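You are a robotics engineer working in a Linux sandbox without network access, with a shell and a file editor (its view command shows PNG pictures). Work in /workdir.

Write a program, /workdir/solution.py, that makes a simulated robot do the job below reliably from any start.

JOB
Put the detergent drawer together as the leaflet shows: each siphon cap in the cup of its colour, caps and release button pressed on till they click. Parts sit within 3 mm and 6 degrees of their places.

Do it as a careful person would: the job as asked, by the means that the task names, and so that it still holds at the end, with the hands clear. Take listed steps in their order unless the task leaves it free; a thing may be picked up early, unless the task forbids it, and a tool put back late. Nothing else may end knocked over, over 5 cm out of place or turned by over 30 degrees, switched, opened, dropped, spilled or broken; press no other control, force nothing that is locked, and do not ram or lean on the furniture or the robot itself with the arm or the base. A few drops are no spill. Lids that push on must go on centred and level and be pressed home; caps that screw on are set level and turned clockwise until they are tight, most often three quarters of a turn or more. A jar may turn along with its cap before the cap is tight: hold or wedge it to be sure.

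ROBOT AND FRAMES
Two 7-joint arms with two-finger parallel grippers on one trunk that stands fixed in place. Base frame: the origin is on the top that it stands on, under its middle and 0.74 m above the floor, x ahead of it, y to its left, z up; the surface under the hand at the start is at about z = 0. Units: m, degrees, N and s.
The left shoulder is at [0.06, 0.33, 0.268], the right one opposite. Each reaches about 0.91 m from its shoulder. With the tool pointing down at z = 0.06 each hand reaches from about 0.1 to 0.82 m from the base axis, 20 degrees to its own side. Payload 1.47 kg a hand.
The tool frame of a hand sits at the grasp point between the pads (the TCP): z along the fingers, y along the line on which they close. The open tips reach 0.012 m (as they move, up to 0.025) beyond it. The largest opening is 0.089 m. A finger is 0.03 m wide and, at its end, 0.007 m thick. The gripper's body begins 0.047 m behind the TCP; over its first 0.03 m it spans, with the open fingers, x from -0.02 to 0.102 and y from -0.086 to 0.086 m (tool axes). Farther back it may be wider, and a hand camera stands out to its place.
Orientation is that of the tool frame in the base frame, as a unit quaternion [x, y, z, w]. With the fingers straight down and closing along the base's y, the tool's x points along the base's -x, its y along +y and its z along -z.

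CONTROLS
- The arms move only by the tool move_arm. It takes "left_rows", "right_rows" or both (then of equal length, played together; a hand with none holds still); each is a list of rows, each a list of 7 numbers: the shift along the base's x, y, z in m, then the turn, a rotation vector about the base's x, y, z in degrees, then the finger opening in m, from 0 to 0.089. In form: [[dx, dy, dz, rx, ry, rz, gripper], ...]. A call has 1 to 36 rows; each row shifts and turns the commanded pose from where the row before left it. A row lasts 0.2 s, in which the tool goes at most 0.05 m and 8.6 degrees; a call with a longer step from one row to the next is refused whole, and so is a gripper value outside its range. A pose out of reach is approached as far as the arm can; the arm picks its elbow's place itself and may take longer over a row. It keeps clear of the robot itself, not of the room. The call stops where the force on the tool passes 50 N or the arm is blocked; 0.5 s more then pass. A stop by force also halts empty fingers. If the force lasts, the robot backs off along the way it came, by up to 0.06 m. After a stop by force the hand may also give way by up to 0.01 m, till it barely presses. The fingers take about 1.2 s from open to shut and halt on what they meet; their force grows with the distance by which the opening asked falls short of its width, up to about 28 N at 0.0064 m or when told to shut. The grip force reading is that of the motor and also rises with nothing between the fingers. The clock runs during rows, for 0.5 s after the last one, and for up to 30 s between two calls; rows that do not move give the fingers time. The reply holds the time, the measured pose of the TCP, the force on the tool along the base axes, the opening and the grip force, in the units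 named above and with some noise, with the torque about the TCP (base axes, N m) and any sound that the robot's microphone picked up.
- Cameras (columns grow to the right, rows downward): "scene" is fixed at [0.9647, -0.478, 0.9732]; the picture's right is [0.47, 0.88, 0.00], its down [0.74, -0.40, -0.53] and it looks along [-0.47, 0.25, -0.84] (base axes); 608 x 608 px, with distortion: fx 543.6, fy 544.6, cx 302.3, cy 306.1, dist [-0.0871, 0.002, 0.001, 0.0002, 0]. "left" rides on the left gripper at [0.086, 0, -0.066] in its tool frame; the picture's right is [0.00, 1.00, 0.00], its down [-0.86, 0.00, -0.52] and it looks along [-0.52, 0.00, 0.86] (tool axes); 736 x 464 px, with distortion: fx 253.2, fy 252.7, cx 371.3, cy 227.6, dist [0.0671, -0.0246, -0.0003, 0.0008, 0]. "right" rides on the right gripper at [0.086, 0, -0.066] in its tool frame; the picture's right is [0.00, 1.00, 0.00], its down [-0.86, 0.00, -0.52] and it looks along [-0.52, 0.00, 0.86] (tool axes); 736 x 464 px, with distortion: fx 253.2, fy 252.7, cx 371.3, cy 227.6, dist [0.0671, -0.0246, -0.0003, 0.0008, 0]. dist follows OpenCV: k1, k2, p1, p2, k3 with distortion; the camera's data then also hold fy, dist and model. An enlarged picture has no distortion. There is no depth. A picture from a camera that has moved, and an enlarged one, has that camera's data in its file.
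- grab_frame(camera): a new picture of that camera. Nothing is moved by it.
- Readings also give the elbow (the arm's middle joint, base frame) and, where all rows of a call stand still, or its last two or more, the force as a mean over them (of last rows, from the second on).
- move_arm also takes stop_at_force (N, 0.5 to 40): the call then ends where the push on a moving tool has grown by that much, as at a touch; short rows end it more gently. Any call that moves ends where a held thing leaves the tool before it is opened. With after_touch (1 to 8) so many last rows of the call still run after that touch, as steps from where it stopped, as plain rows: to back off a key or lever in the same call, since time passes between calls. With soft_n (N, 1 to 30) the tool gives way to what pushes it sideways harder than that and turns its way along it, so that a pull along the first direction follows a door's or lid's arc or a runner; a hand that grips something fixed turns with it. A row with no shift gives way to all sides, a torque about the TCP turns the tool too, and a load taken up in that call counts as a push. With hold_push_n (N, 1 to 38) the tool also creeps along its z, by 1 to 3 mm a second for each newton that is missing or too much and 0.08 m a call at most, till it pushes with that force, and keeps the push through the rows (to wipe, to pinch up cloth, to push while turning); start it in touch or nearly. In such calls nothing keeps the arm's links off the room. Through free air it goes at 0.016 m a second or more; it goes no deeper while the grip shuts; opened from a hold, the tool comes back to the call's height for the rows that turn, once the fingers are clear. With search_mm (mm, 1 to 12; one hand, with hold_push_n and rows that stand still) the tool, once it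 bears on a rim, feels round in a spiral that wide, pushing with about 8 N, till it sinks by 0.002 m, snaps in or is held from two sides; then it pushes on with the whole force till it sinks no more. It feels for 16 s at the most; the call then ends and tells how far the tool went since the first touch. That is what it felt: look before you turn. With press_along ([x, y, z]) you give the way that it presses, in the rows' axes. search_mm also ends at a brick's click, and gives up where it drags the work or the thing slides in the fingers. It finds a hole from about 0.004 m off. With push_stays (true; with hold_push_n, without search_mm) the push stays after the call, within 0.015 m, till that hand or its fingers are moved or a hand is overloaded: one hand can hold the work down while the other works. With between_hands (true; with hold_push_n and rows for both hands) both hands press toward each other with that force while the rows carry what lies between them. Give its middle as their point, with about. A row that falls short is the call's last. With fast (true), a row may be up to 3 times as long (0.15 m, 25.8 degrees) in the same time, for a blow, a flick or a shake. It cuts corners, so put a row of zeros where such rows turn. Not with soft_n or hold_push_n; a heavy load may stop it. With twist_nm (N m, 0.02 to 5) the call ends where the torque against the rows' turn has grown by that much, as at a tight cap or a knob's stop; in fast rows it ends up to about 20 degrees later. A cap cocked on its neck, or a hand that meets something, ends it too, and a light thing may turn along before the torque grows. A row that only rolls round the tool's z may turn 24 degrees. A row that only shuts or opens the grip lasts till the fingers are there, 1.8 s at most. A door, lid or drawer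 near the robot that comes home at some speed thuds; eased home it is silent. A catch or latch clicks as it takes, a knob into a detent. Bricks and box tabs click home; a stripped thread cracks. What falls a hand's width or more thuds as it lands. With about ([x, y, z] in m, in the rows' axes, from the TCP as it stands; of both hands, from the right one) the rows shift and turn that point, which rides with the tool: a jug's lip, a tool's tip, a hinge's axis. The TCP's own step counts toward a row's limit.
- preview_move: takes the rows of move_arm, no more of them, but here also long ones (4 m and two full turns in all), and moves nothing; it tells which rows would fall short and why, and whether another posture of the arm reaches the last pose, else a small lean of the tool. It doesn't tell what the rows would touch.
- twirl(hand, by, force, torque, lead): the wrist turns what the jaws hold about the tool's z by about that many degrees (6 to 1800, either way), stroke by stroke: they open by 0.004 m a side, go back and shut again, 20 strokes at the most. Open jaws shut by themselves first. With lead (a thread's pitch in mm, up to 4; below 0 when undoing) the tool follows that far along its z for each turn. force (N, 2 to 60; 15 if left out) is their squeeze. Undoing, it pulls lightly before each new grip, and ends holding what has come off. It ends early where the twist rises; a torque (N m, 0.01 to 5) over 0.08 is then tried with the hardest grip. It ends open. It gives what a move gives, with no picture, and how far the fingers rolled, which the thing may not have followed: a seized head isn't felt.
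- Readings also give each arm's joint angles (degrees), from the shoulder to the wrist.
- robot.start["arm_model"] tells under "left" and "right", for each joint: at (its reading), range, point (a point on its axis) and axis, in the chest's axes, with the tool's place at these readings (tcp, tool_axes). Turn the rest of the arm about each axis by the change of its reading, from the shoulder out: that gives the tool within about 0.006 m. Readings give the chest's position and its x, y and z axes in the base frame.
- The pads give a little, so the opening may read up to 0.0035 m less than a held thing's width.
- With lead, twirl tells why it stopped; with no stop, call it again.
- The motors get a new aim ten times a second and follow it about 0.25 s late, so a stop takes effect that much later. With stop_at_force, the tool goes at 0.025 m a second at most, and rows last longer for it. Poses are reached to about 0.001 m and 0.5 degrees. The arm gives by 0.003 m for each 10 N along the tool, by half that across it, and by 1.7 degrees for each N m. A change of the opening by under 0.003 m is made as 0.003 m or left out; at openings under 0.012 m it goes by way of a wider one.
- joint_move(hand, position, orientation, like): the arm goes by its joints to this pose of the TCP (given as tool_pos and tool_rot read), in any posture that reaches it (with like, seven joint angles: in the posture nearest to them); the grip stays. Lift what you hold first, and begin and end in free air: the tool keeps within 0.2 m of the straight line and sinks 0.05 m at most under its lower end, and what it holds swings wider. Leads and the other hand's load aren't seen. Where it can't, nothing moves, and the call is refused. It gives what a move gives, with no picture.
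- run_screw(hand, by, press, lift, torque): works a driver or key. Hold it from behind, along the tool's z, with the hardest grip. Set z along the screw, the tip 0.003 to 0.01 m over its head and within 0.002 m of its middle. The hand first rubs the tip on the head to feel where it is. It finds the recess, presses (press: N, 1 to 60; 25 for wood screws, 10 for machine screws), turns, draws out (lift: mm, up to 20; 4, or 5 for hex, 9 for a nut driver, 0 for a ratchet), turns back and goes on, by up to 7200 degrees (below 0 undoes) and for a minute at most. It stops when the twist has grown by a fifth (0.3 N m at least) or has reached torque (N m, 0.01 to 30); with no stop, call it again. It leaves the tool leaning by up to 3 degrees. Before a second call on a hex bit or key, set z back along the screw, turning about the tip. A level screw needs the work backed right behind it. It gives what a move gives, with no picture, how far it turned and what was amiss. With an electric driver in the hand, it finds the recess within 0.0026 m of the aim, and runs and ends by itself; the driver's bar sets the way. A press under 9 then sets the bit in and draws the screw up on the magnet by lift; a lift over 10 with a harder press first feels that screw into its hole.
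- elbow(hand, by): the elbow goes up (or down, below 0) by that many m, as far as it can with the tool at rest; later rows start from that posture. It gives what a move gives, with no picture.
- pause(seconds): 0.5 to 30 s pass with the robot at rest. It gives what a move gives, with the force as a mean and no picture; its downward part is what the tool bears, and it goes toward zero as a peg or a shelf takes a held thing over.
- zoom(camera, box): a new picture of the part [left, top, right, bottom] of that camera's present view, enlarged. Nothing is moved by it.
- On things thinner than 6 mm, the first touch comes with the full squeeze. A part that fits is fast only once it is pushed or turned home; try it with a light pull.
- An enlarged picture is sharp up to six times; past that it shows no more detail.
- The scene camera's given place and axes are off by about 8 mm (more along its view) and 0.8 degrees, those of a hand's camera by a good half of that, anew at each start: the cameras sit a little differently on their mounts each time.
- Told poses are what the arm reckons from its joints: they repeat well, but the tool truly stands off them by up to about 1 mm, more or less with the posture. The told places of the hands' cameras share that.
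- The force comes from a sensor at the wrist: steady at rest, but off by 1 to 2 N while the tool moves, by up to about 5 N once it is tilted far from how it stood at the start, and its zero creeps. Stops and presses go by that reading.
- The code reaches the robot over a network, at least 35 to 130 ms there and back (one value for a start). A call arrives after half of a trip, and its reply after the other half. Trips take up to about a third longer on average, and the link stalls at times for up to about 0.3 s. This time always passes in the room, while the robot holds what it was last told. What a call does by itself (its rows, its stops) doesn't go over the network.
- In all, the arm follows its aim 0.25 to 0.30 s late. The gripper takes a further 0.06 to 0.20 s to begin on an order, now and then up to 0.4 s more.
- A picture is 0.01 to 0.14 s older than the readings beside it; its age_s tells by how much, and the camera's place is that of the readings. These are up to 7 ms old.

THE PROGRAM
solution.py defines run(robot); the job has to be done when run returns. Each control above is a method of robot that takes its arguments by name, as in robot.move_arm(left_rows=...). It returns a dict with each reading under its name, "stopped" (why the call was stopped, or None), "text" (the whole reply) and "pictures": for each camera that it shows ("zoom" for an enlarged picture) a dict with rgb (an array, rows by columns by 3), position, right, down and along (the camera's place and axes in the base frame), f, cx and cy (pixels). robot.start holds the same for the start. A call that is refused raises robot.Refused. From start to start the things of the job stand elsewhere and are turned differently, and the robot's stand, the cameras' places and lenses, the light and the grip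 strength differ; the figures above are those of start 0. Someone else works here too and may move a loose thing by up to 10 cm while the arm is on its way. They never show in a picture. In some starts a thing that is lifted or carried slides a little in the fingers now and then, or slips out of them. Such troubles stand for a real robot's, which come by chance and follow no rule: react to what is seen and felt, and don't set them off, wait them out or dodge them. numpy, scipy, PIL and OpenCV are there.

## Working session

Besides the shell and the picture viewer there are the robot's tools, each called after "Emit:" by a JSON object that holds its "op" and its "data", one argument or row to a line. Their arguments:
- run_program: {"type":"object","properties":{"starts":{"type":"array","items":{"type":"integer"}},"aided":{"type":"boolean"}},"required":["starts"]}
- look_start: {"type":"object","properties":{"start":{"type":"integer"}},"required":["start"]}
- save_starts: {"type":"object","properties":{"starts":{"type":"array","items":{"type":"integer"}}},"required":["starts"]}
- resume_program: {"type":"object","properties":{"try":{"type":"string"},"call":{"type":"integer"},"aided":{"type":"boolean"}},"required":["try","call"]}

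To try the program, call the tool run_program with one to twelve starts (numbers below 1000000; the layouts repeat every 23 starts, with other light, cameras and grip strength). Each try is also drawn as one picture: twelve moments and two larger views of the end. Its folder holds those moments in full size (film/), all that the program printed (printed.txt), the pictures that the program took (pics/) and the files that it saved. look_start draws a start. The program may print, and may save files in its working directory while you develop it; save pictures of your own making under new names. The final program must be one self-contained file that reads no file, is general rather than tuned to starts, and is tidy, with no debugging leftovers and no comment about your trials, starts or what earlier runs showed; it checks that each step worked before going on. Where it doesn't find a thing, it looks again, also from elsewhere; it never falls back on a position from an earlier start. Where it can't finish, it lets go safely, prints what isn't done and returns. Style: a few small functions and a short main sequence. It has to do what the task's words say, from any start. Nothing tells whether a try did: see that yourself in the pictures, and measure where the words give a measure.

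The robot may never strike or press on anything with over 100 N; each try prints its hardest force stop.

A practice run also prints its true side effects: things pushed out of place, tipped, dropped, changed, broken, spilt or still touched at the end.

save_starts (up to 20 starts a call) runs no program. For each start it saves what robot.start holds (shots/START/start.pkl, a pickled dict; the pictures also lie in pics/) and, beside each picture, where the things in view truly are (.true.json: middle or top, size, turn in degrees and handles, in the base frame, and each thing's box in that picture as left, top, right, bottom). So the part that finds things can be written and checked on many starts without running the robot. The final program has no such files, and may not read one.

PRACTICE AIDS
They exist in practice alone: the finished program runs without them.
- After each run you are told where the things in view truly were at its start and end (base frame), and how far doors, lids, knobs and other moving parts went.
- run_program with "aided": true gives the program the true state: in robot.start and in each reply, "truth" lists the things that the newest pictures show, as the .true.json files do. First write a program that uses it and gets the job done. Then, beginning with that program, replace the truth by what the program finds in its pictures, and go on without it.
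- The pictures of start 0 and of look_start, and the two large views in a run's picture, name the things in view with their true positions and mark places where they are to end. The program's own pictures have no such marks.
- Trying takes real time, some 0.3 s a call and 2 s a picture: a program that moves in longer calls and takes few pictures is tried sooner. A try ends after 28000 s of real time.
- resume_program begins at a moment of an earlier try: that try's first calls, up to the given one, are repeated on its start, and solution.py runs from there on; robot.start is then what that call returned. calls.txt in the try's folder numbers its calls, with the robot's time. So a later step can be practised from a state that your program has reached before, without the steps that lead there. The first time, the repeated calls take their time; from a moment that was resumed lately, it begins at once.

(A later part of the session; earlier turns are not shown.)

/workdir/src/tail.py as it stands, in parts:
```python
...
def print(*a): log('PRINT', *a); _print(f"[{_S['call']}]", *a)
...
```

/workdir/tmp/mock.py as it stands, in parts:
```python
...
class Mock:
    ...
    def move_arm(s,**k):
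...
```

View /workdir/runs/013_start9/film.png

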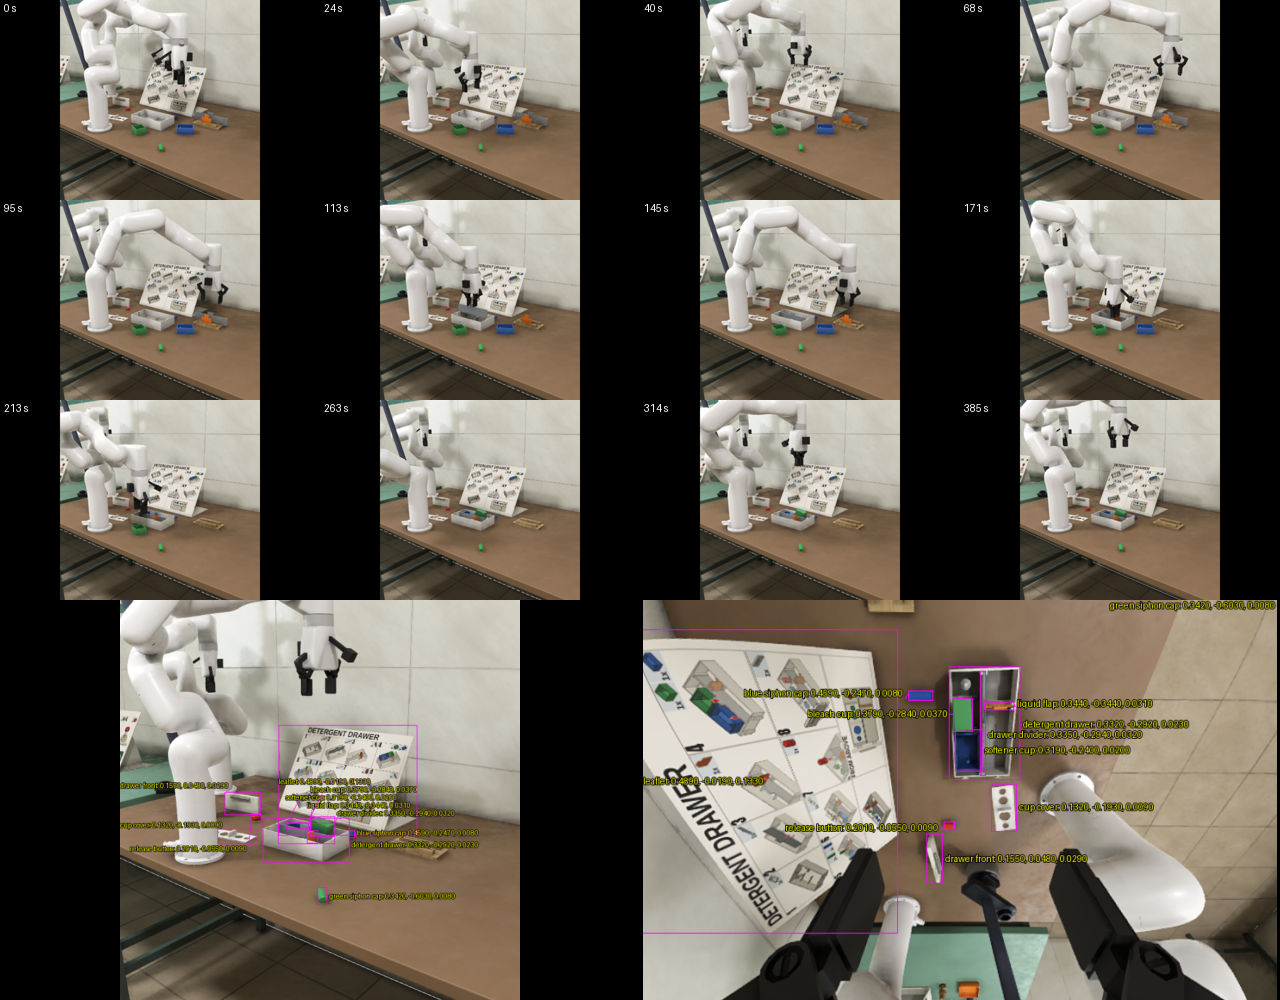

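```bash
cd /workdir && sed -n 176,400p runs/013_start9/log.txt | grep -v -E " zoom |rivals" | sed 's/  */ /g; s/ yaw[-0-9.]* z\[[^]]*\]//' | cut -c1-190
```

```text
[ 80 111.2] fit drawer q0.91 e1332 c[ 332.8 -294.5 22.5] d[0.1 0.1 0.2] r[-0. -0.1 -0. ] ERR[ 0.8 -0.5 -0.5] yaw-43.0 tilt0
[ 81 111.2] fit divider q0.94 e455 c[ 335.4 -296.7 77.9] d[ 0. -0. -0.1] r[ 0. -0. -0.] ERR[ 1.4 -0.7 -1.1] yaw-43.0 tilt1
[ 82 112.4] move_arm r n1 d[-0.1 0. 0.6] r[-0.4 0. 0. ] o0.0 -> p [ 332.3 -296.6 122.7] F [ 0.3 0.2 -0.6] w32.0 g28.2
[ 83 113.2] move_arm r n1 d[-0.1 0.3 -0.6] r[ 0.1 0.1 -0.1] o0.0 -> p [ 331.8 -296.5 121.3] F [ 0. 0.1 -0.3] w32.0 g27.3
[ 84 115.7] move_arm r n9 d[ 0.4 0.2 -10.2] r[ 0.1 0.1 -0.1] o0.0 stop_at_force=5 -> p [ 332.8 -296.6 115.8] F [ 0.1 0.4 -0.3] w32.0 g27.6 / stopped in row 9 (right hand): the force on the t
[ 85 116.5] move_arm r n1 d[0. 0. 6.3] r[0. 0. 0.] o0.0 -> p [ 332.3 -296.3 122.2] F [ 0.4 0.3 -0.4] w32.0 g28.0
[ 85 116.5] LINE_UP divider 47
[ 86 116.5] fit drawer q0.90 e1323 c[ 332.7 -294.1 22.5] d[-0.1 0.4 -0. ] r[-0. -0. 0.2] ERR[ 0.7 -0.1 -0.5] yaw-43.0 tilt0
[ 87 116.5] fit divider q0.91 e405 c[ 334.2 -296.8 78.8] d[-0.5 0.2 0.3] r[0.5 1.2 0.1] ERR[ 1.2 -0.8 -1.2] yaw-43.0 tilt1
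[ 88 117.6] move_arm r n1 d[-0.1 0.8 -0.3] r[-0.7 -1.5 0.1] o0.0 -> p [ 332.1 -295.3 121.8] F [ 0.4 0.4 -0.5] w32.0 g27.5
[ 89 117.6] fit drawer q0.91 e1382 c[ 333. -294. 22.3] d[ 0.3 0.1 -0.2] r[ 0. -0. 0.] ERR[ 1. -0. -0.7] yaw-43.0 tilt0
[ 90 117.6] fit divider q0.85 e352 c[ 335.5 -296.2 78.3] d[ 0.2 -0.1 0. ] r[ 0.2 0.1 -0.1] ERR[ 1.5 -1.2 -0.7] yaw-43.0 tilt1
[ 91 118.7] move_arm r n1 d[ 0. -0.2 -0. ] r[-0.2 0.1 0.2] o0.0 -> p [ 332.2 -295.3 121.9] F [ 0.4 0.3 -0.6] w32.0 g28.1
[ 92 118.7] fit drawer q0.90 e1335 c[ 333. -294. 22.3] d[ 0. 0. -0.1] r[ 0. -0. 0.] ERR[ 1. 0. -0.7] yaw-43.0 tilt0
[ 93 118.7] fit divider q0.87 e376 c[ 335.8 -296.1 78.4] d[ 0.1 -0.1 0. ] r[ 0.1 0.1 -0.1] ERR[ 1.8 -1.1 -0.6] yaw-43.0 tilt1
[ 94 119.8] move_arm r n1 d[-0.3 -0.1 -0.1] r[-0.2 -0. 0.3] o0.0 -> p [ 332.1 -295.1 121.8] F [-0.1 0.3 -0.6] w32.0 g27.9
[ 95 119.8] fit drawer q0.91 e1336 c[ 333. -294.4 22.3] d[ 0. -0.4 0.1] r[-0. 0. -0.] ERR[ 1. -0.4 -0.7] yaw-43.0 tilt0
[ 96 119.8] fit divider q0.84 e347 c[ 335.6 -296.8 78.4] d[-0. 0.1 -0.1] r[-0.1 -0. 0. ] ERR[ 1.6 -1.8 -0.6] yaw-43.0 tilt1
[ 97 121.0] move_arm r n1 d[-0.1 -0.4 -0. ] r[ 0.4 -0. -0.3] o0.0 -> p [ 331.9 -296.4 121.6] F [ 0.3 0.6 -0.7] w32.0 g27.8
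[ 98 121.8] move_arm r n1 d[0.1 0.9 0.2] r[-0.1 0.1 0.2] o0.0 -> p [ 332.1 -295.4 122.6] F [ 0.2 0.2 -0.5] w32.0 g28.3
[ 99 124.0] move_arm r n10 d[ -0.1 -0.1 -11.8] r[-0.1 0.2 0.1] o0.0 stop_at_force=5 -> p [ 332.3 -295.2 116.5] F [ 0.2 0.5 -0.4] w32.0 g27.7 / stopped in row 8 (right hand): the force on the
[ 100 124.8] move_arm r n1 d[0. 0. 5.3] r[0. 0. 0.] o0.0 -> p [ 331.6 -295.3 121.8] F [-0.1 0.6 -0.5] w32.0 g27.7
[ 100 124.8] LINE_UP divider 47
[ 101 124.8] fit drawer q0.92 e1369 c[ 333. -294.2 22.4] d[-0.1 0.2 0. ] r[0. 0. 0.] ERR[ 1. -0.2 -0.6] yaw-43.0 tilt0
[ 102 124.8] fit divider q0.86 e364 c[ 334.6 -296.2 78.5] d[-0.2 0.1 0.1] r[0.1 0.2 0.1] ERR[ 1.6 -1.2 -0.5] yaw-42.0 tilt0
[ 103 125.9] move_arm r n1 d[ 0.3 -0.3 -0.1] r[-0.2 -0.8 -0.5] o0.0 -> p [ 331.9 -295.1 121.8] F [ 0.3 0.5 -0.7] w32.0 g27.8
[ 104 125.9] fit drawer q0.90 e1316 c[ 333. -294.4 22.5] d[ 0. -0.2 0.1] r[ 0. 0. -0.] ERR[ 1. -0.4 -0.5] yaw-43.0 tilt0
[ 105 125.9] fit divider q0.88 e389 c[ 335.5 -296.9 78.4] d[ 0.1 -0.1 -0. ] r[ 0.1 0. -0.1] ERR[ 1.5 -1.9 -0.6] yaw-43.0 tilt1
[ 106 127.0] move_arm r n1 d[ 0.2 -0.2 0.1] r[0.4 0.4 0.2] o0.0 -> p [ 332.8 -295.3 121.6] F [-0.1 0.6 -0.2] w32.0 g28.0
[ 107 127.0] fit drawer q0.92 e1388 c[ 333. -294.1 22.3] d[-0. 0.3 -0.1] r[-0. -0. 0.] ERR[ 1. -0.1 -0.7] yaw-43.0 tilt0
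[ 108 127.0] fit divider q0.84 e343 c[ 336.3 -296.5 78.1] d[ 0. -0. 0.1] r[ 0. 0.1 -0. ] ERR[ 2.3 -1.5 -0.9] yaw-43.0 tilt1
[ 109 128.2] move_arm r n1 d[-0.9 0. 0.2] r[-0.2 -0.2 0.3] o0.0 -> p [ 331.7 -296.2 121.6] F [ 0.1 0.4 -0.6] w32.0 g27.3
[ 110 128.2] fit drawer q0.91 e1351 c[ 333.1 -294.1 22.5] d[0.1 0. 0.1] r[-0. 0. 0.] ERR[ 1.1 -0.1 -0.5] yaw-43.0 tilt0
[ 111 128.2] fit divider q0.81 e316 c[ 335.3 -297.2 78.2] d[ 0. 0.1 -0.1] r[ 0. -0.1 0. ] ERR[ 2.3 -1.2 -0.8] yaw-43.0 tilt1
[ 112 129.3] move_arm r n1 d[0.3 0.8 0.3] r[-0.2 -0. -0.2] o0.0 -> p [ 331.3 -295. 122.5] F [ 0. 0.6 -0.5] w32.0 g28.2
[ 113 130.1] move_arm r n1 d[ 1.1 0.1 -0.6] r[ 0.3 0.5 -0.2] o0.0 -> p [ 332.6 -295.1 121.4] F [ 0.4 0.2 -0.9] w32.0 g27.8
[ 114 132.5] move_arm r n9 d[ -0.2 0.2 -10.5] r[-0.3 -0.3 -0.1] o0.0 stop_at_force=5 -> p [ 332.8 -295.1 111.1] F [ 0. 0.3 -0.2] w32.0 g27.5
[ 115 136.3] move_arm r n16 d[ -0.4 0.2 -36.2] r[ 0. -0.2 0.2] o0.0 stop_at_force=7 -> p [ 333.1 -295. 75.2] F [ 0.3 -0.8 2.7] w32.0 g27.6
[ 116 137.9] move_arm r n1 d[0. 0. 0.] r[0. 0. 0.] o40.0 -> p [ 332.9 -295. 73.7] F [0.2 0.3 0. ] w40.2 g0.1
[ 117 139.1] move_arm r n3 d[ 0. 0. 20.] r[0. 0. 0.] o40.0 -> p [ 332.5 -294.9 94.5] F [ 0.3 0.5 -0.5] w40.2 g0.0
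[ 118 140.0] move_arm r n2 d[ 0. 0. 20.8] r[0. 0. 0.] o40.0 -> p [ 332.4 -294.9 114.7] F [ 0.4 0.5 -0.8] w40.2 g0.0
[ 118 140.0] MISFIT divider
[ 119 140.0] fit drawer q0.89 e1439 c[ 334. -293.1 22.5] d[0.8 1.1 0. ] r[-0. 0.1 0.2] ERR[ 2. -0.1 -0.5] yaw-43.0 tilt0
[ 120 140.0] fit divider q0.76 e258 c[ 336.3 -295.1 31.4] d[-0.3 0.9 -0.4] r[0. 0.3 0.1] ERR[ 1.3 -0.1 -0.6] yaw-43.0 tilt0
[ 120 140.0] -> 0.9095118917624838
[ 120 140.0] MISFIT divider
[ 121 140.0] fit drawer q0.90 e1453 c[ 333.9 -293.1 22.4] d[-0.1 -0.1 -0.1] r[ 0. 0.1 -0. ] ERR[ 1.9 -0.1 -0.6] yaw-43.0 tilt0
[ 122 140.0] fit divider q0.81 e315 c[ 336.4 -295.1 31.4] d[ 0. 0. -0.] r[ 0. 0. -0.] ERR[ 1.4 -0.1 -0.6] yaw-43.0 tilt0
[ 122 140.0] -> 0.9489589990334797
[ 122 140.0] FIT_PART flap
[ 122 140.0] PICK_UP
[ 122 140.0] APPROACH
[ 123 144.6] joint_move r dq0.8 q[ -4 20 -1 108 1 52 -51] -> p [ 603.8 -375.5 135.7] F [ 0.2 0.3 -0.2] w40.2 g0.0 
[ 124 146.3] move_arm r n1 d[0. 0. 0.] r[0. 0. 0.] o70.0 -> p [ 603.7 -375.9 135.4] F [ 0.4 0.5 -0.1] w69.8 g0.0
[ 124 146.3] LOOK flap
[ 124 146.3] IDENTIFY ['flap'] [ 606.7 -375.9 34.7]
[ 125 146.3] rec flap q0.91 e128 c[ 606.5 -377.6 34. ] ERR[ 0.5 -0.6 -1. ] yaw45.0 tilt0
[ 126 147.9] move_arm r n1 d[0. 0. 0.] r[ 0. 0. -0.] o32.0 -> p [ 603.7 -375.9 135.3] F [ 0.4 0.4 -0.1] w32.0 g0.1
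[ 127 149.1] move_arm r n3 d[ 1.1 -1.5 -41.5] r[-1.2 0.7 -0.2] o32.0 -> p [ 605.1 -377.6 94. ] F [ 0.1 0.7 -0.1] w32.0 g0.0
[ 128 149.1] fit flap q0.81 e102 c[ 606.8 -377.6 33.6] d[ 0.3 -0.1 -0.4] r[-0. 0. 0.1] ERR[ 0.8 -0.6 -1.4] yaw45.0 tilt0
[ 129 150.0] move_arm r n1 d[-0.1 0.1 -0.5] r[-0.1 -0.1 0.3] o32.0 -> p [ 604.8 -377.9 93.8] F [ 0.1 0.6 -0.2] w32.0 g0.1
[ 130 151.4] move_arm r n4 d[ 0.2 0.4 -17. ] r[-0.1 0.1 0.2] o32.0 stop_at_force=5 -> p [ 604.9 -377. 75.8] F [ 0.3 0.6 -0.2] w32.0 g0.0
[ 131 152.6] move_arm r n1 d[0. 0. 0.] r[0. 0. 0.] o0.0 -> p [ 604.9 -377.1 75.9] F [0.4 0.5 0.1] w24.2 g28.1
[ 132 153.8] move_arm r n3 d[ 0. 0. 20.] r[0. 0. 0.] o0.0 -> p [ 605. -377.1 96. ] F [ 0.2 0.2 -0.4] w24.2 g28.2
[ 133 155.2] move_arm r n4 d[ 0. 0. 64.3] r[0. 0. 0.] o0.0 -> p [ 605.2 -377.3 160.2] F [ 0.3 0.2 -0.4] w24.2 g27.8
[ 134 155.2] fit flap q0.86 e129 c[ 607. -377.5 118.6] d[0.5 0.1 1.2] r[ 0. 0.4 -0.2] ERR[ 1. -0.5 -1.4] yaw45.0 tilt0
[ 134 155.2] INSERT flap
[ 135 158.4] joint_move r dq1.6 q[-31 -37 28 158 20 57 25] -> p [ 343.6 -343.7 158.9] F [0.3 0.7 0. ] w24.2 g27.6 
[ 135 158.4] LINE_UP flap 47
[ 136 158.4] fit drawer q0.85 e1121 c[ 333.9 -292.8 22.7] d[0.1 0.3 0.3] r[-0. -0. -0.1] ERR[ 1.9 0.2 -0.3] yaw-43.0 tilt0
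[ 137 158.4] fit flap q0.80 e108 c[ 346.1 -345. 111.5] d[ 0.3 -0.6 -5.6] r[-0.5 -0.3 -0.2] ERR[ 1.1 -0. -0.5] yaw-43.0 tilt1
[ 138 160.3] move_arm r n3 d[ -0.8 0.6 -33.9] r[0.3 0.4 0.3] o0.0 -> p [ 342.9 -342.3 125. ] F [ 0.6 0.4 -0.2] w24.2 g27.8
[ 139 160.3] fit drawer q0.87 e1151 c[ 334.1 -293. 23. ] d[ 0.2 -0.2 0.3] r[-0. -0. 0.] ERR[ 2.1 -0. -0. ] yaw-43.0 tilt0
[ 140 160.3] fit flap q0.88 e137 c[ 344.7 -343.7 77.4] d[-0.2 0.1 -0.3] r[-0.1 -0.1 -0.2] ERR[ 0.7 -0.7 -0.6] yaw-43.0 tilt1
[ 141 162.2] move_arm r n1 d[ 0.5 -0.9 0.5] r[0.3 0.1 0.5] o0.0 -> p [ 342.7 -343.8 125.1] F [ 0.4 0.1 -0.1] w24.2 g28.2
[ 142 162.2] fit drawer q0.86 e1140 c[ 334.1 -293.1 22.8] d[-0. -0.1 -0.2] r[-0. 0. 0.] ERR[ 2.1 -0.1 -0.2] yaw-43.0 tilt0
[ 143 162.2] fit flap q0.87 e135 c[ 344. -344.9 77. ] d[-0.1 0. -0.1] r[-0.1 0. 0.1] ERR[ 1. 0.1 -1. ] yaw-43.0 tilt0
[ 144 163.3] move_arm r n1 d[0.8 0.5 0.7] r[-0.1 -0.3 -0.4] o0.0 -> p [ 343.4 -342.9 125.8] F [ 0.4 0.5 -0.4] w24.2 g28.2
[ 145 163.3] fit drawer q0.86 e1125 c[ 334.1 -293. 22.8] d[0.1 0.2 0.1] r[-0. -0. -0.] ERR[ 2.1 0. -0.2] yaw-43.0 tilt0
[ 146 163.3] fit flap q0.85 e127 c[ 345.4 -343.8 78. ] d[-0.1 0.1 -0.1] r[ 0.1 -0.2 -0.1] ERR[ 0.4 0.2 -1. ] yaw-43.0 tilt0
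[ 147 164.5] move_arm r n1 d[ 0.1 -0.4 -0.1] r[-0.2 0.3 0.3] o0.0 -> p [ 343.4 -343.9 126.1] F [ 0. 0.3 -0.5] w24.2 g28.1
[ 148 165.3] move_arm r n1 d[ 0.1 0.6 -0.4] r[ 0.3 0.3 -0.3] o0.0 -> p [ 343.9 -343.1 125.1] F [ 0.3 0.4 -0.3] w24.2 g27.7
[ 149 167.7] move_arm r n9 d[ -0.4 -0.2 -10.4] r[-0.3 -0. 0.1] o0.0 stop_at_force=5 -> p [ 343.4 -343.2 114.3] F [0.6 0.1 0.1] w24.2 g27.6
[ 150 171.3] move_arm r n15 d[ 0.1 -0.1 -35.6] r[ 0.2 -0.2 0.1] o0.0 stop_at_force=7 -> p [ 343.6 -342.9 78.4] F [ 0. 0.4 -0.1] w24.2 g27.9
[ 151 172.2] move_arm r n1 d[0. 0. 0.] r[0. 0. 0.] o32.2 -> p [ 343.4 -342.8 78.3] F [0.4 0.2 0.2] w32.0 g0.1
[ 152 173.4] move_arm r n3 d[ 0. 0. 20.] r[0. 0. 0.] o32.2 -> p [ 343.5 -343. 98.9] F [ 0. 0.3 -0.5] w32.0 g0.1
[ 153 174.2] move_arm r n1 d[ 0. 0. 15.7] r[0. 0. 0.] o32.2 -> p [ 343.5 -343.2 114.5] F [ 0.7 0.3 -0.3] w32.0 g0.1
[ 153 174.2] MISFIT flap
[ 154 174.2] fit drawer q0.83 e1045 c[ 334.2 -293.1 22.8] d[ 0.1 -0.2 -0. ] r[ 0. -0. 0.1] ERR[ 2.2 -0.1 -0.2] yaw-43.0 tilt0
[ 155 174.2] fit flap q0.87 e106 c[ 345.2 -344.3 30. ] d[ 0.1 -0.6 -0.6] r[-1. 0.3 0.5] ERR[ 0.2 -0.3 -1. ] yaw-43.0 tilt0
[ 155 174.2] -> 1.5213633946548322
[ 155 174.2] MISFIT flap
[ 156 174.2] fit drawer q0.82 e1002 c[ 334.3 -293.2 22.8] d[ 0. -0. -0.] r[ 0. -0. 0.] ERR[ 2.3 -0.2 -0.2] yaw-43.0 tilt0
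[ 157 174.2] fit flap q0.86 e107 c[ 345.6 -344.3 30.4] d[0.4 0. 0.4] r[ 0.6 -0.4 -0.5] ERR[ 0.6 -0.3 -0.6] yaw-43.0 tilt0
[ 157 174.2] -> 0.6737205748239681
[ 157 174.2] FIT_PART blue cup
[ 157 174.2] PICK_UP
[ 157 174.2] APPROACH
[ 158 178.8] joint_move r dq1.7 q[-16 7 2 125 0 48 -91] -> p [ 516.6 -444. 134.9] F [0.6 0.5 0. ] w32.0 g0.1 
[ 159 180.6] move_arm r n1 d[0. 0. 0.] r[0. 0. 0.] o70.0 -> p [ 516.4 -443.9 135. ] F [0.6 0.6 0. ] w69.8 g0.0
[ 159 180.6] LOOK blue cup
[ 159 180.6] IDENTIFY ['blue cup'] [ 481.3 -436.3 16.2]
[ 160 180.6] rec blue cup q0.94 e476 c[ 482.2 -437.6 15.7] ERR[ 1.2 0.4 -0.3] yaw-12.0 tilt0
[ 161 182.9] move_arm r n1 d[0. 0. 0.] r[ 0. -0. 0.] o11.0 -> p [ 516.5 -443.8 134.9] F [0.6 0.6 0. ] w10.9 g0.1
[ 162 184.3] move_arm r n4 d[ 1.6 -1.8 -69.7] r[ 0. -0.2 -0. ] o11.0 -> p [ 517.8 -446.3 65.3] F [ 0.6 0.3 -0.1] w10.9 g0.2
[ 163 184.3] fit blue cup q0.99 e509 c[ 482.5 -437.5 15.6] d[ 0.3 0.2 -0.2] r[-0.1 0.1 0.1] ERR[ 1.5 0.5 -0.4] yaw-12.0 tilt0
[ 164 185.3] move_arm r n1 d[ 0.5 0.7 -0.1] r[-0. 0.2 0.3] o11.0 -> p [ 518.8 -444.7 64.7] F [ 0.4 0.6 -0.1] w10.9 g0.1
[ 165 186.9] move_arm r n5 d[ -0.5 -0.9 -20.9] r[0. 0.4 0.1] o11.0 stop_at_force=5 -> p [ 517.7 -445.8 44.3] F [0.4 0.5 0. ] w10.9 g0.0
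[ 166 188.1] move_arm r n1 d[0. 0. 0.] r[0. 0. 0.] o0.0 -> p [ 517.8 -445.8 44.2] F [0.5 0.5 0.1] w2.7 g24.6
[ 167 189.3] move_arm r n3 d[ 0. 0. 20.] r[0. 0. 0.] o0.0 -> p [ 517.6 -445.8 64.1] F [ 0.2 0.6 -0.2] w2.7 g25.0
[ 168 190.7] move_arm r n4 d[ 0. 0. 70.2] r[0. 0. 0.] o0.0 -> p [ 517.9 -445.5 135.1] F [ 0.2 0.8 -0.3] w2.7 g24.9
[ 169 190.7] fit blue cup q0.99 e439 c[ 482.3 -437.5 106.6] d[ 0.4 0.4 -1. ] r[-0.1 -0.1 -0.5] ERR[ 1.3 0.5 -0.4] yaw-12.0 tilt0
[ 169 190.7] INSERT blue cup
[ 170 193.5] joint_move r dq1.0 q[ 0 -28 13 159 8 48 -41] -> p [ 348.7 -267. 134.7] F [ 0.7 0.2 -0.5] w2.7 g25.1 
[ 170 193.5] LINE_UP blue cup 47
[ 171 193.5] fit drawer q0.87 e1080 c[ 333.6 -293.1 22.6] d[-0.7 0. -0.2] r[-0.1 0. 0.1] ERR[ 1.6 -0.1 -0.4] yaw-43.0 tilt0
[ 172 193.5] fit blue cup q0.86 e241 c[ 323.7 -240.5 105.7] d[0.4 0. 0.2] r[-0.2 -0.3 0.2] ERR[ 2.7 -0.5 -0.3] yaw-43.0 tilt1
[ 173 195.2] move_arm r n3 d[ -1.8 -0.7 -39.4] r[ 0.1 0.4 -0.1] o0.0 -> p [ 347.6 -267.2 95.3] F [ 0.3 0.4 -0.6] w2.7 g25.1
[ 174 195.2] fit drawer q0.85 e952 c[ 333.7 -293.1 22.6] d[ 0.1 -0. 0. ] r[ 0. -0. 0.] ERR[ 1.7 -0.1 -0.4] yaw-43.0 tilt0
[ 175 195.2] fit blue cup q0.85 e263 c[ 322. -241. 67.1] d[ 0.1 -0. -0. ] r[ 0.2 0. -0.2] ERR[ 2. -0. 0.1] yaw-43.0 tilt0
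[ 176 196.4] move_arm r n1 d[-0.2 0.1 -0.3] r[-0.2 0. 0. ] o0.0 -> p [ 347.4 -267.3 95.5] F [ 0.3 0.5 -0.5] w2.7 g24.7
[ 177 196.4] fit drawer q0.83 e880 c[ 333.6 -293. 22.6] d[-0.1 0.1 0. ] r[-0. 0. 0.] ERR[ 1.6 -0. -0.4] yaw-43.0 tilt0
[ 178 196.4] fit blue cup q0.83 e248 c[ 322.1 -241.1 67.2] d[-0.1 0. -0.1] r[ 0. 0. -0.] ERR[ 2.1 -0.1 0.2] yaw-43.0 tilt0
[ 179 197.5] move_arm r n1 d[-0.3 0.2 -0.4] r[-0.2 0. 0.1] o0.0 -> p [ 346.4 -267.3 94.2] F [ 0.4 0.5 -0.1] w2.7 g25.2
[ 180 197.5] fit drawer q0.83 e904 c[ 333.5 -293. 22.6] d[-0.1 0. 0. ] r[-0. -0. 0.] ERR[ 1.5 0. -0.4] yaw-43.0 tilt0
[ 181 197.5] fit blue cup q0.85 e259 c[ 321.1 -241. 65.7] d[0.1 0. 0.1] r[ 0. -0.1 -0. ] ERR[ 2.1 0. -0.3] yaw-43.0 tilt0
[ 182 198.6] move_arm r n1 d[ 0.6 -0.1 0.8] r[0.3 0. 0.1] o0.0 -> p [ 347.4 -267.6 95.2] F [ 0.3 0.3 -0.4] w2.7 g24.8
[ 183 199.4] move_arm r n1 d[-0.4 0.2 -0.2] r[-0.3 -0.3 0.1] o0.0 -> p [ 346.5 -267.5 95.2] F [ 0.4 0.2 -0.2] w2.7 g24.7
[ 184 202.0] move_arm r n10 d[ 0.5 0.1 -11.2] r[ 0.3 0.2 -0.1] o0.0 stop_at_force=5 -> p [ 346.4 -267.6 84.4] F [ 0.3 0.4 -0.1] w2.7 g25.5
[ 185 205.8] move_arm r n16 d[ 0.6 0.2 -36.4] r[-0.2 0.1 -0.1] o0.0 stop_at_force=7 -> p [ 347.2 -267.4 48.3] F [-0.3 0.4 2. ] w2.7 g24.9
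[ 186 206.8] move_arm r n1 d[0. 0. 0.] r[0. 0. 0.] o10.7 -> p [ 346.7 -267.3 47.8] F [0.3 0.7 0. ] w10.9 g0.1
[ 187 207.8] move_arm r n2 d[ 0. 0. 20.] r[0. 0. 0.] o10.7 -> p [ 346.1 -267.5 67.3] F [ 0.6 0.3 -0.2] w10.9 g0.1
[ 188 209.0] move_arm r n3 d[ 0. 0. 48.1] r[0. 0. 0.] o10.7 -> p [ 346.4 -267.6 116. ] F [-0.1 0.4 -0.2] w10.9 g0.1
[ 188 209.0] MISFIT blue cup
[ 189 209.0] fit drawer q0.86 e1166 c[ 333. -292.7 22.5] d[-0.5 0.2 -0.1] r[ 0. 0. -0.] ERR[ 1. 0.3 -0.5] yaw-43.0 tilt0
[ 190 209.0] fit blue cup q0.80 e230 c[ 321.2 -240.9 19.7] d[-0.5 -0.1 -0.5] r[ 0.5 -0.5 -0.5] ERR[ 1.2 0.1 -0.3] yaw-43.0 tilt0
[ 190 209.0] -> 0.9152962132845744
[ 190 209.0] MISFIT blue cup
[ 191 209.0] fit drawer q0.88 e1227 c[ 333.2 -292.8 22.6] d[ 0.1 -0.1 0.1] r[ 0. 0. -0.] ERR[ 1.2 0.2 -0.4] yaw-43.0 tilt0
[ 192 209.0] fit blue cup q0.81 e236 c[ 321.2 -240.9 19.7] d[-0. 0. 0.] r[ 0. 0. -0.] ERR[ 1.2 0.1 -0.3] yaw-43.0 tilt0
[ 192 209.0] -> 0.8781907313676691
[ 192 209.0] FIT_PART green cup
[ 192 209.0] PICK_UP
[ 192 209.0] APPROACH
[ 193 211.5] joint_move r dq1.0 q[-20 -44 -10 169 -8 55 -43] -> p [ 266.5 -442. 134.6] F [ 0.3 0.4 -0.2] w10.9 g0.1 
[ 194 213.4] move_arm r n1 d[0. 0. 0.] r[0. 0. 0.] o70.0 -> p [ 266.4 -442.1 135.3] F [ 0.5 0.6 -0.5] w69.4 g0.0
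[ 194 213.4] LOOK green cup
[ 194 213.4] IDENTIFY ['green cup'] [ 258.9 -417. 15.9]
[ 195 213.4] rec green cup q0.94 e380 c[ 259.6 -417.1 15.6] ERR[ 1.6 -0.1 -0.4] yaw-69.0 tilt0
[ 196 215.9] move_arm r n1 d[0. 0. 0.] r[ 0. -0. -0.] o11.0 -> p [ 266.4 -442.1 135.3] F [ 0.4 0.6 -0.4] w11.3 g0.0
[ 197 217.3] move_arm r n4 d[ 0.7 0.3 -70.5] r[-0.1 0.2 0.1] o11.0 -> p [ 267.6 -441.8 65. ] F [0.2 0.6 0.4] w11.3 g0.1
[ 198 217.3] fit green cup q0.82 e248 c[ 259.4 -416.8 15.5] d[-0.2 0.2 -0.1] r[-0.1 0.1 0.2] ERR[ 1.4 0.2 -0.5] yaw-69.0 tilt0
[ 199 218.2] move_arm r n1 d[-0.2 0.2 -0.2] r[-0. -0.2 0.4] o11.0 -> p [ 267.6 -441.7 65.1] F [0.5 0.2 0.3] w11.3 g0.1
[ 200 219.4] move_arm r n3 d[ -0.2 0.1 -13.7] r[ 0.1 -0.1 -0.2] o11.0 stop_at_force=5 -> p [ 267.3 -441.6 50.9] F [0.2 0.5 0.1] w11.3 g0.1
[ 201 220.4] move_arm r n1 d[0. 0. 0.] r[0. 0. 0.] o0.0 -> p [ 267.3 -441.6 50.7] F [ 0.2 0.4 -0.1] w2.7 g25.3
[ 202 221.6] move_arm r n3 d[ 0. 0. 20.] r[0. 0. 0.] o0.0 -> p [ 266.5 -441.4 71. ] F [ 0.9 0.6 -0.2] w2.7 g24.5
[ 203 223.0] move_arm r n4 d[ 0. 0. 71.2] r[0. 0. 0.] o0.0 -> p [ 266.7 -441. 142.3] F [ 0.2 0.3 -0.5] w2.7 g24.7
[ 204 223.0] fit green cup q0.88 e166 c[ 259.6 -416.8 107. ] d[ 0.2 -0.2 0.7] r[ 0. 0.7 -0.5] ERR[ 1.6 0.2 -1. ] yaw-70.0 tilt0
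[ 204 223.0] INSERT green cup
[ 205 224.8] joint_move r dq1.9 q[ 2 -20 2 152 1 48 -44] -> p [ 391. -308.4 140.9] F [ 0.3 0.4 -0.1] w0.0 g20.3 stopped (right hand): the held thing left the tool; the commanded pose is now 
[ 205 224.8] PRINT green cup: stopped (right hand): the held thing left the tool; the commanded pose is now the measured one
[ 205 224.8] RECOVER green cup
[ 206 225.9] move_arm r n1 d[0. 0. 0.] r[0. 0. 0.] o8.0 -> p [ 390.8 -308.7 140.9] F [0.2 0.6 0.2] w8.2 g0.1
[ 206 225.9] IDENTIFY ['green cup'] [ 373.6 -290.8 18. ]
[ 207 225.9] rec green cup q0.48 e-8 c[ 378.3 -293.1 26.2] ERR[ -0.7 -9.1 -10.8] yaw-43.0 tilt90
```

```bash
cd /workdir && python3 - <<'EOF'
import os,glob,re,numpy as np
d='runs/013_start9/'
fs=sorted(glob.glob(d+'pics/*_zoom.png'));print(len(fs),fs[:3],fs[-1])
L=[l.split() for l in open(d+'calls.txt')];z=[(int(l[0]),float(l[1])) for l in L if l[3]=='zoom']
t=np.array([os.path.getmtime(f) for f in fs]);print(t[-1]-t[0])
z=np.array(z);A=np.c_[np.diff(z[:,1]),np.diff(z[:,0])-1,np.ones(len(z)-1)];print(np.linalg.lstsq(A,np.diff(t),rcond=None)[0])
print(np.c_[z[1:],A[:,:2],np.diff(t)][::6].round(1).tolist())
EOF
sed -n 400,520p runs/013_start9/log.txt | grep -v -E " zoom |rivals" | sed 's/  */ /g' | cut -c1-170 | head -40; cat runs/013_start9/pics/200_zoom.json 2>/dev/null | head -c 600; top -bn1 | head -12
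```

```text
168 ['runs/013_start9/pics/002_zoom.png', 'runs/013_start9/pics/003_zoom.png', 'runs/013_start9/pics/005_zoom.png'] runs/013_start9/pics/372_zoom.png
0.0
[0. 0. 0.]
[[3.0, 2.0, 0.0, 0.0, 0.0], [16.0, 20.7, 14.9, 5.0, 0.0], [30.0, 43.2, 3.1, 1.0, 0.0], [43.0, 68.3, 0.2, 0.0, 0.0], [54.0, 86.1, 4.3, 1.0, 0.0], [71.0, 107.6, 2.6, 1.0, 0.0], [80.0, 111.3, 0.9, 1.0, 0.0], [92.0, 118.7, 0.9, 1.0, 0.0], [104.0, 126.0, 1.0, 1.0, 0.0], [119.0, 140.2, 11.7, 7.0, 0.0], [134.0, 155.3, 6.1, 5.0, 0.0], [143.0, 162.5, 0.2, 0.0, 0.0], [157.0, 174.9, 0.2, 0.0, 0.0], [174.0, 195.3, 1.3, 1.0, 0.0], [189.0, 209.1, 11.4, 7.0, 0.0], [204.0, 223.1, 5.7, 5.0, 0.0], [221.0, 254.5, 0.1, 0.0, 0.0], [235.0, 277.4, 10.0, 4.0, 0.0], [252.0, 306.6, 8.4, 4.0, 0.0], [260.0, 316.3, 1.0, 0.0, 0.0], [267.0, 321.1, 0.1, 0.0, 0.0], [275.0, 326.5, 1.2, 1.0, 0.0], [282.0, 332.0, 1.0, 0.0, 0.0], [289.0, 337.8, 1.1, 0.0, 0.0], [296.0, 343.1, 1.0, 0.0, 0.0], [310.0, 365.7, 12.4, 4.0, 0.0], [318.0, 373.5, 1.3, 1.0, 0.0], [326.0, 380.5, 1.0, 0.0, 0.0]]
[ 207 225.9] FACE [ 258.2 -426.3 18. ] 260
[ 208 228.6] joint_move r dq0.7 q[-27 -54 0 150 0 84 -26] -> p [ 257.1 -426.6 277.8] F [ 0.3 0.6 -0.2] w8.2 g0.1 
[ 208 228.6] IDENTIFY ['green cup'] [ 258.2 -426.3 18. ]
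[ 209 228.6] rec green cup nothing
[ 209 228.6] FACE [-209.7 141.8 18. ] 260
[ 210 231.9] joint_move r dq2.6 q[ 24 -102 16 173 20 80 -53] -> p [ 201.6 -190.2 254.9] F [-0.3 0.5 -0.4] w8.2 g0.0 
[ 211 236.8] joint_move r dq5.5 q[162 -28 0 140 11 76 61] -> p [-238.1 -275.3 242.9] F [ 0.3 0.9 -0.2] w8.2 g0.1 
[ 212 239.4] joint_move r dq4.2 q[151 20 -17 88 -14 79 93] -> p [-289.3 96.6 262.1] F [-0.2 0.5 -0.4] w8.2 g0.1 
[ 212 239.4] IDENTIFY ['green cup'] [-209.7 141.8 18. ]
[ 213 239.4] rec green cup nothing
[ 213 239.4] LOOK_ROUND green cup 0
[ 213 239.4] FACE [ 373.6 -290.8 0. ] 330 45.9
[ 214 243.2] joint_move r dq5.9 q[161 -17 12 63 -42 77 93] -> p [-289. -163.9 833.3] F [-0.8 -3.7 1.6] w8.2 g0.0 
[ 215 246.2] joint_move r dq4.5 q[105 -45 7 84 -40 79 34] -> p [ 82.2 -109.5 824.4] F [-1.6 -2.2 0.2] w8.2 g0.1 
[ 216 248.3] joint_move r dq1.9 q[ 57 -73 2 104 -44 83 -23] -> p [ 213.9 -368.4 740.8] F [-1.1 -0.1 -1.6] w8.2 g0.1 
[ 217 249.8] joint_move r dq0.2 q[ 40 -36 -24 129 -13 85 -24] -> p [ 371.9 -291. 329.4] F [0. 0.5 0. ] w8.2 g0.0 
[ 218 249.8] FACE [ 373.6 -290.8 0. ] 330 225.1
[ 219 254.1] joint_move r dq0.5 q[-25 -36 23 129 14 85 128] -> p [ 371.2 -290.7 329.7] F [0. 0.6 0.2] w8.2 g0.0 
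[ 221 254.1] IDENTIFY ['green cup'] [ 386.7 -284.6 18. ]
[ 222 254.1] rec green cup q0.59 e44 c[ 386.6 -286.5 28.4] yaw-106.9 z[-0.73, -0.69, -0.0] ERR[ 7.6 -2.5 -8.6] yaw-43.0 tilt90
[ 222 254.1] IDENTIFY ['green cup'] [ 392.8 -212.5 18. ]
[ 223 254.1] rec green cup q0.56 e31 c[ 385.9 -284. 26.8] yaw-47.9 z[-0.74, -0.67, -0.01] ERR[ 6.9 0. -10.2] yaw-43.0 tilt90
[ 223 254.1] FACE [-183.2 165.1 18. ] 260
[ 224 260.3] joint_move r dq23.8 q[ 14 -54 17 111 21 98 134] -> p [184.4 -99.4 522.2] F [ 0. 0.7 -0.3] w8.2 g0.0 
[ 225 261.8] joint_move r dq43.1 q[ 50 -60 43 94 20 102 143] -> p [-184.6 -88.8 523.5] F [-0.6 0. -0.1] w8.2 g0.0 
[ 226 263.4] joint_move r dq43.0 q[ 50 -60 43 94 21 102 143] -> p [-184.1 -88.5 523.9] F [-0.6 0.4 0.2] w8.2 g0.0 
[ 227 265.2] joint_move r dq17.9 q[ -1 -89 58 83 73 112 132] -> p [-261.9 121.4 261.8] F [ 0.1 0.8 -0.4] w8.2 g0.0 
[ 227 265.2] IDENTIFY ['green cup'] [-183.2 165.1 18. ]
[ 228 265.2] rec green cup nothing
[ 228 265.2] IDENTIFY ['green cup'] [-214.6 137.5 18. ]
[ 229 265.2] rec green cup nothing
[ 229 265.2] IDENTIFY ['green cup'] [-251. 101.2 18. ]
[ 230 265.2] rec green cup nothing
[ 230 265.2] LOOK_ROUND green cup 1
[ 230 265.2] FACE [ 373.6 -290.8 0. ] 330 14.1
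[ 231 270.0] joint_move r dq26.6 q[ 16 -79 62 77 62 102 160] -> p [-386.3 36. 332.7] F [-0.6 0. -0.1] w8.2 g0.2 
[ 232 273.0] joint_move r dq1.7 q[ 28 -61 8 99 33 99 102] -> p [ 60.6 -114.3 650.2] F [-1.2 -0.9 0.4] w8.2 g0.0 
[ 233 275.8] joint_move r dq3.1 q[ 40 -41 -45 122 3 95 44] -> p [ 349.5 -349.3 361.9] F [-0.7 -0.5 0.5] w8.2 g0.1 
[ 234 277.0] joint_move r dq2.4 q[ 38 -35 -22 129 -12 84 21] -> p [ 371.5 -289.8 329.9] F [0.4 0.3 0. ] w8.2 g0.0 
[ 235 277.0] FACE [ 373.6 -290.8 0. ] 330 239.9
top - 11:19:07 up  2:09,  0 users,  load average: 0.12, 0.09, 0.14
Tasks: 80 total, 1 running, 79 sleep, 0 d-sleep, 0 stopped, 0 zombie
%Cpu(s):  0.0 us,  0.0 sy,  0.0 ni,100.0 id,  0.0 wa,  0.0 hi,  0.0 si,  0.0 st 
MiB Mem :   3984.7 total,   3692.8 free,    334.8 used,    162.2 buff/cache     
MiB Swap:      0.0 total,      0.0 free,      0.0 used.   3650.0 avail Mem 

  PID USER      PR  NI    VIRT    RES    SHR S  %CPU  %MEM     TIME+ COMMAND
    1 root      10 -10   65436  13080   9984 S   0.0   0.3   0:24.52 process_a+
    2 root      20   0       0      0      0 S   0.0   0.0   0:00.00 kthreadd
    3 root      20   0       0      0      0 S   0.0   0.0   0:00.00 pool_work+
    4 root       0 -20       0      0      0 I   0.0   0.0   0:00.00 kworker/R+
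    5 root       0 -20       0      0      0 I   0.0   0.0   0:00.00 kworker/R+
```

```bash
cd /workdir && cat > solution.py <<'EOF'
import numpy as np, pickle, time
from scipy.spatial.transform import Rotation
def run(robot):
    h='right';out=[];r=robot.start;t0=time.time()
    def mv(tag,d=(0,0,0),w=(0,0,0),n=1,rest=0,**k):
        row=[*(np.array(d)/1000/n).tolist(),*(np.array(w)/n).tolist(),.089]
        r=robot.move_arm(**{h+'_rows':[row]*n+[[0]*6+[.089]]*rest},**k)
        out.append((tag,d,w,np.array(r[h+'_tool_pos'])*1000,r[h+'_tool_rot'],r[h+'_joint angles'],r['clock'],time.time()-t0));return r
    p=np.array(r[h+'_tool_pos'])*1000
    r=mv('go',np.array([370,-300,150])-p,n=8)
    for i in range(3): mv('zero')
    for i in range(7): mv('x',(.4,0,0))
    for i in range(7): mv('x',(-.4,0,0))
    for i in range(7): mv('y',(0,.4,0))
    for i in range(7): mv('y',(0,-.4,0))
    for i in range(6): mv('z',(0,0,-3))
    for i in range(6): mv('zz',(0,0,10*(-1)**i),n=2)
    for i in range(4): mv('zr',(0,0,10*(-1)**i),n=2,rest=3)
    for i in range(4): mv('zs',(0,0,10*(-1)**i),n=8,stop_at_force=5)
    for i in range(6): mv('rz',w=(0,0,.2))
    for i in range(4): mv('tiny',(0,0,.02))
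    pickle.dump(out,open('o.pkl','wb'));print(t0,time.time())
EOF
```

```text
(no output)
```

Emit:
{"op": "run_program", "data": {
  "starts": [0],
  "aided": true
}}

```text
start 0: the program ran to its end; ended at 64 s after 62 calls; force stops 0; side effects: none; picture: runs/014_start0/film.png
truly, at the start (base frame, m): detergent drawer middle [0.374, -0.256, 0.023], turned -160.0 degrees; drawer divider middle [0.076, -0.129, 0.036], turned 101.0 degrees; liquid flap middle [0.119, -0.121, 0.035], turned -169.0 degrees; softener cup middle [0.229, -0.048, 0.016], turned -107.0 degrees; bleach cup middle [0.269, 0.113, 0.016], turned -151.0 degrees; cup cover middle [0.686, -0.34, 0.009], turned 152.0 degrees; drawer front middle [0.659, -0.594, 0.029], turned 128.0 degrees; blue siphon cap middle [0.637, -0.44, 0.008], turned 111.0 degrees; green siphon cap middle [0.226, -0.346, 0.008], turned -61.0 degrees; release button middle [0.459, -0.484, 0.009], turned -163.0 degrees; leaflet middle [0.249, -0.566, 0.133], turned 139.0 degrees
truly, at the end (base frame, m): detergent drawer middle [0.374, -0.256, 0.023], turned -160.0 degrees; drawer divider middle [0.076, -0.129, 0.036], turned 101.0 degrees; liquid flap middle [0.119, -0.121, 0.035], turned -169.0 degrees; softener cup middle [0.229, -0.048, 0.016], turned -107.0 degrees; bleach cup middle [0.269, 0.113, 0.016], turned -151.0 degrees; cup cover middle [0.686, -0.34, 0.009], turned 152.0 degrees; drawer front middle [0.659, -0.594, 0.029], turned 128.0 degrees; blue siphon cap middle [0.637, -0.44, 0.008], turned 111.0 degrees; green siphon cap middle [0.226, -0.346, 0.008], turned -61.0 degrees; release button middle [0.459, -0.484, 0.009], turned -163.0 degrees; leaflet middle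 [0.249, -0.566, 0.133], turned 139.0 degrees; slotted block middle [0.098, -0.125, 0.01], turned 101.0 degrees
1798456806.1788192 1798456952.7661438
```

Emit:
{"op": "run_program", "data": {
  "starts": [12],
  "aided": true
}}

```text
start 12: the program ran to its end; ended at 65 s after 62 calls; force stops 0; side effects: none; picture: runs/015_start12/film.png
truly, at the start (base frame, m): detergent drawer middle [0.482, -0.254, 0.023], turned -122.0 degrees; drawer divider middle [0.221, -0.141, 0.036], turned 121.0 degrees; liquid flap middle [0.259, -0.119, 0.035], turned -149.0 degrees; softener cup middle [0.375, 0.015, 0.016], turned -64.0 degrees; bleach cup middle [0.276, -0.301, 0.016], turned -109.0 degrees; cup cover middle [0.522, -0.501, 0.009], turned -107.0 degrees; drawer front middle [0.616, -0.299, 0.029], turned 129.0 degrees; blue siphon cap middle [0.326, -0.231, 0.008], turned -176.0 degrees; green siphon cap middle [0.087, -0.209, 0.008], turned 179.0 degrees; release button middle [0.327, -0.43, 0.009], turned -165.0 degrees; leaflet middle [0.251, -0.557, 0.133], turned 137.0 degrees; slotted block middle [0.24, -0.13, 0.01], turned 121.0 degrees
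truly, at the end (base frame, m): detergent drawer middle [0.482, -0.254, 0.023], turned -122.0 degrees; drawer divider middle [0.221, -0.141, 0.036], turned 121.0 degrees; liquid flap middle [0.259, -0.119, 0.035], turned -149.0 degrees; softener cup middle [0.375, 0.015, 0.016], turned -64.0 degrees; bleach cup middle [0.276, -0.301, 0.016], turned -109.0 degrees; cup cover middle [0.522, -0.501, 0.009], turned -107.0 degrees; drawer front middle [0.616, -0.299, 0.029], turned 129.0 degrees; blue siphon cap middle [0.326, -0.231, 0.008], turned -176.0 degrees; green siphon cap middle [0.087, -0.209, 0.008], turned 179.0 degrees; release button middle [0.327, -0.43, 0.009], turned -165.0 degrees; slotted block middle [0.24, -0.13, 0.01], turned 121.0 degrees; leaflet middle [0.251, -0.557, 0.133], turned 137.0 degrees
1798456992.3105857 1798457117.87948
```

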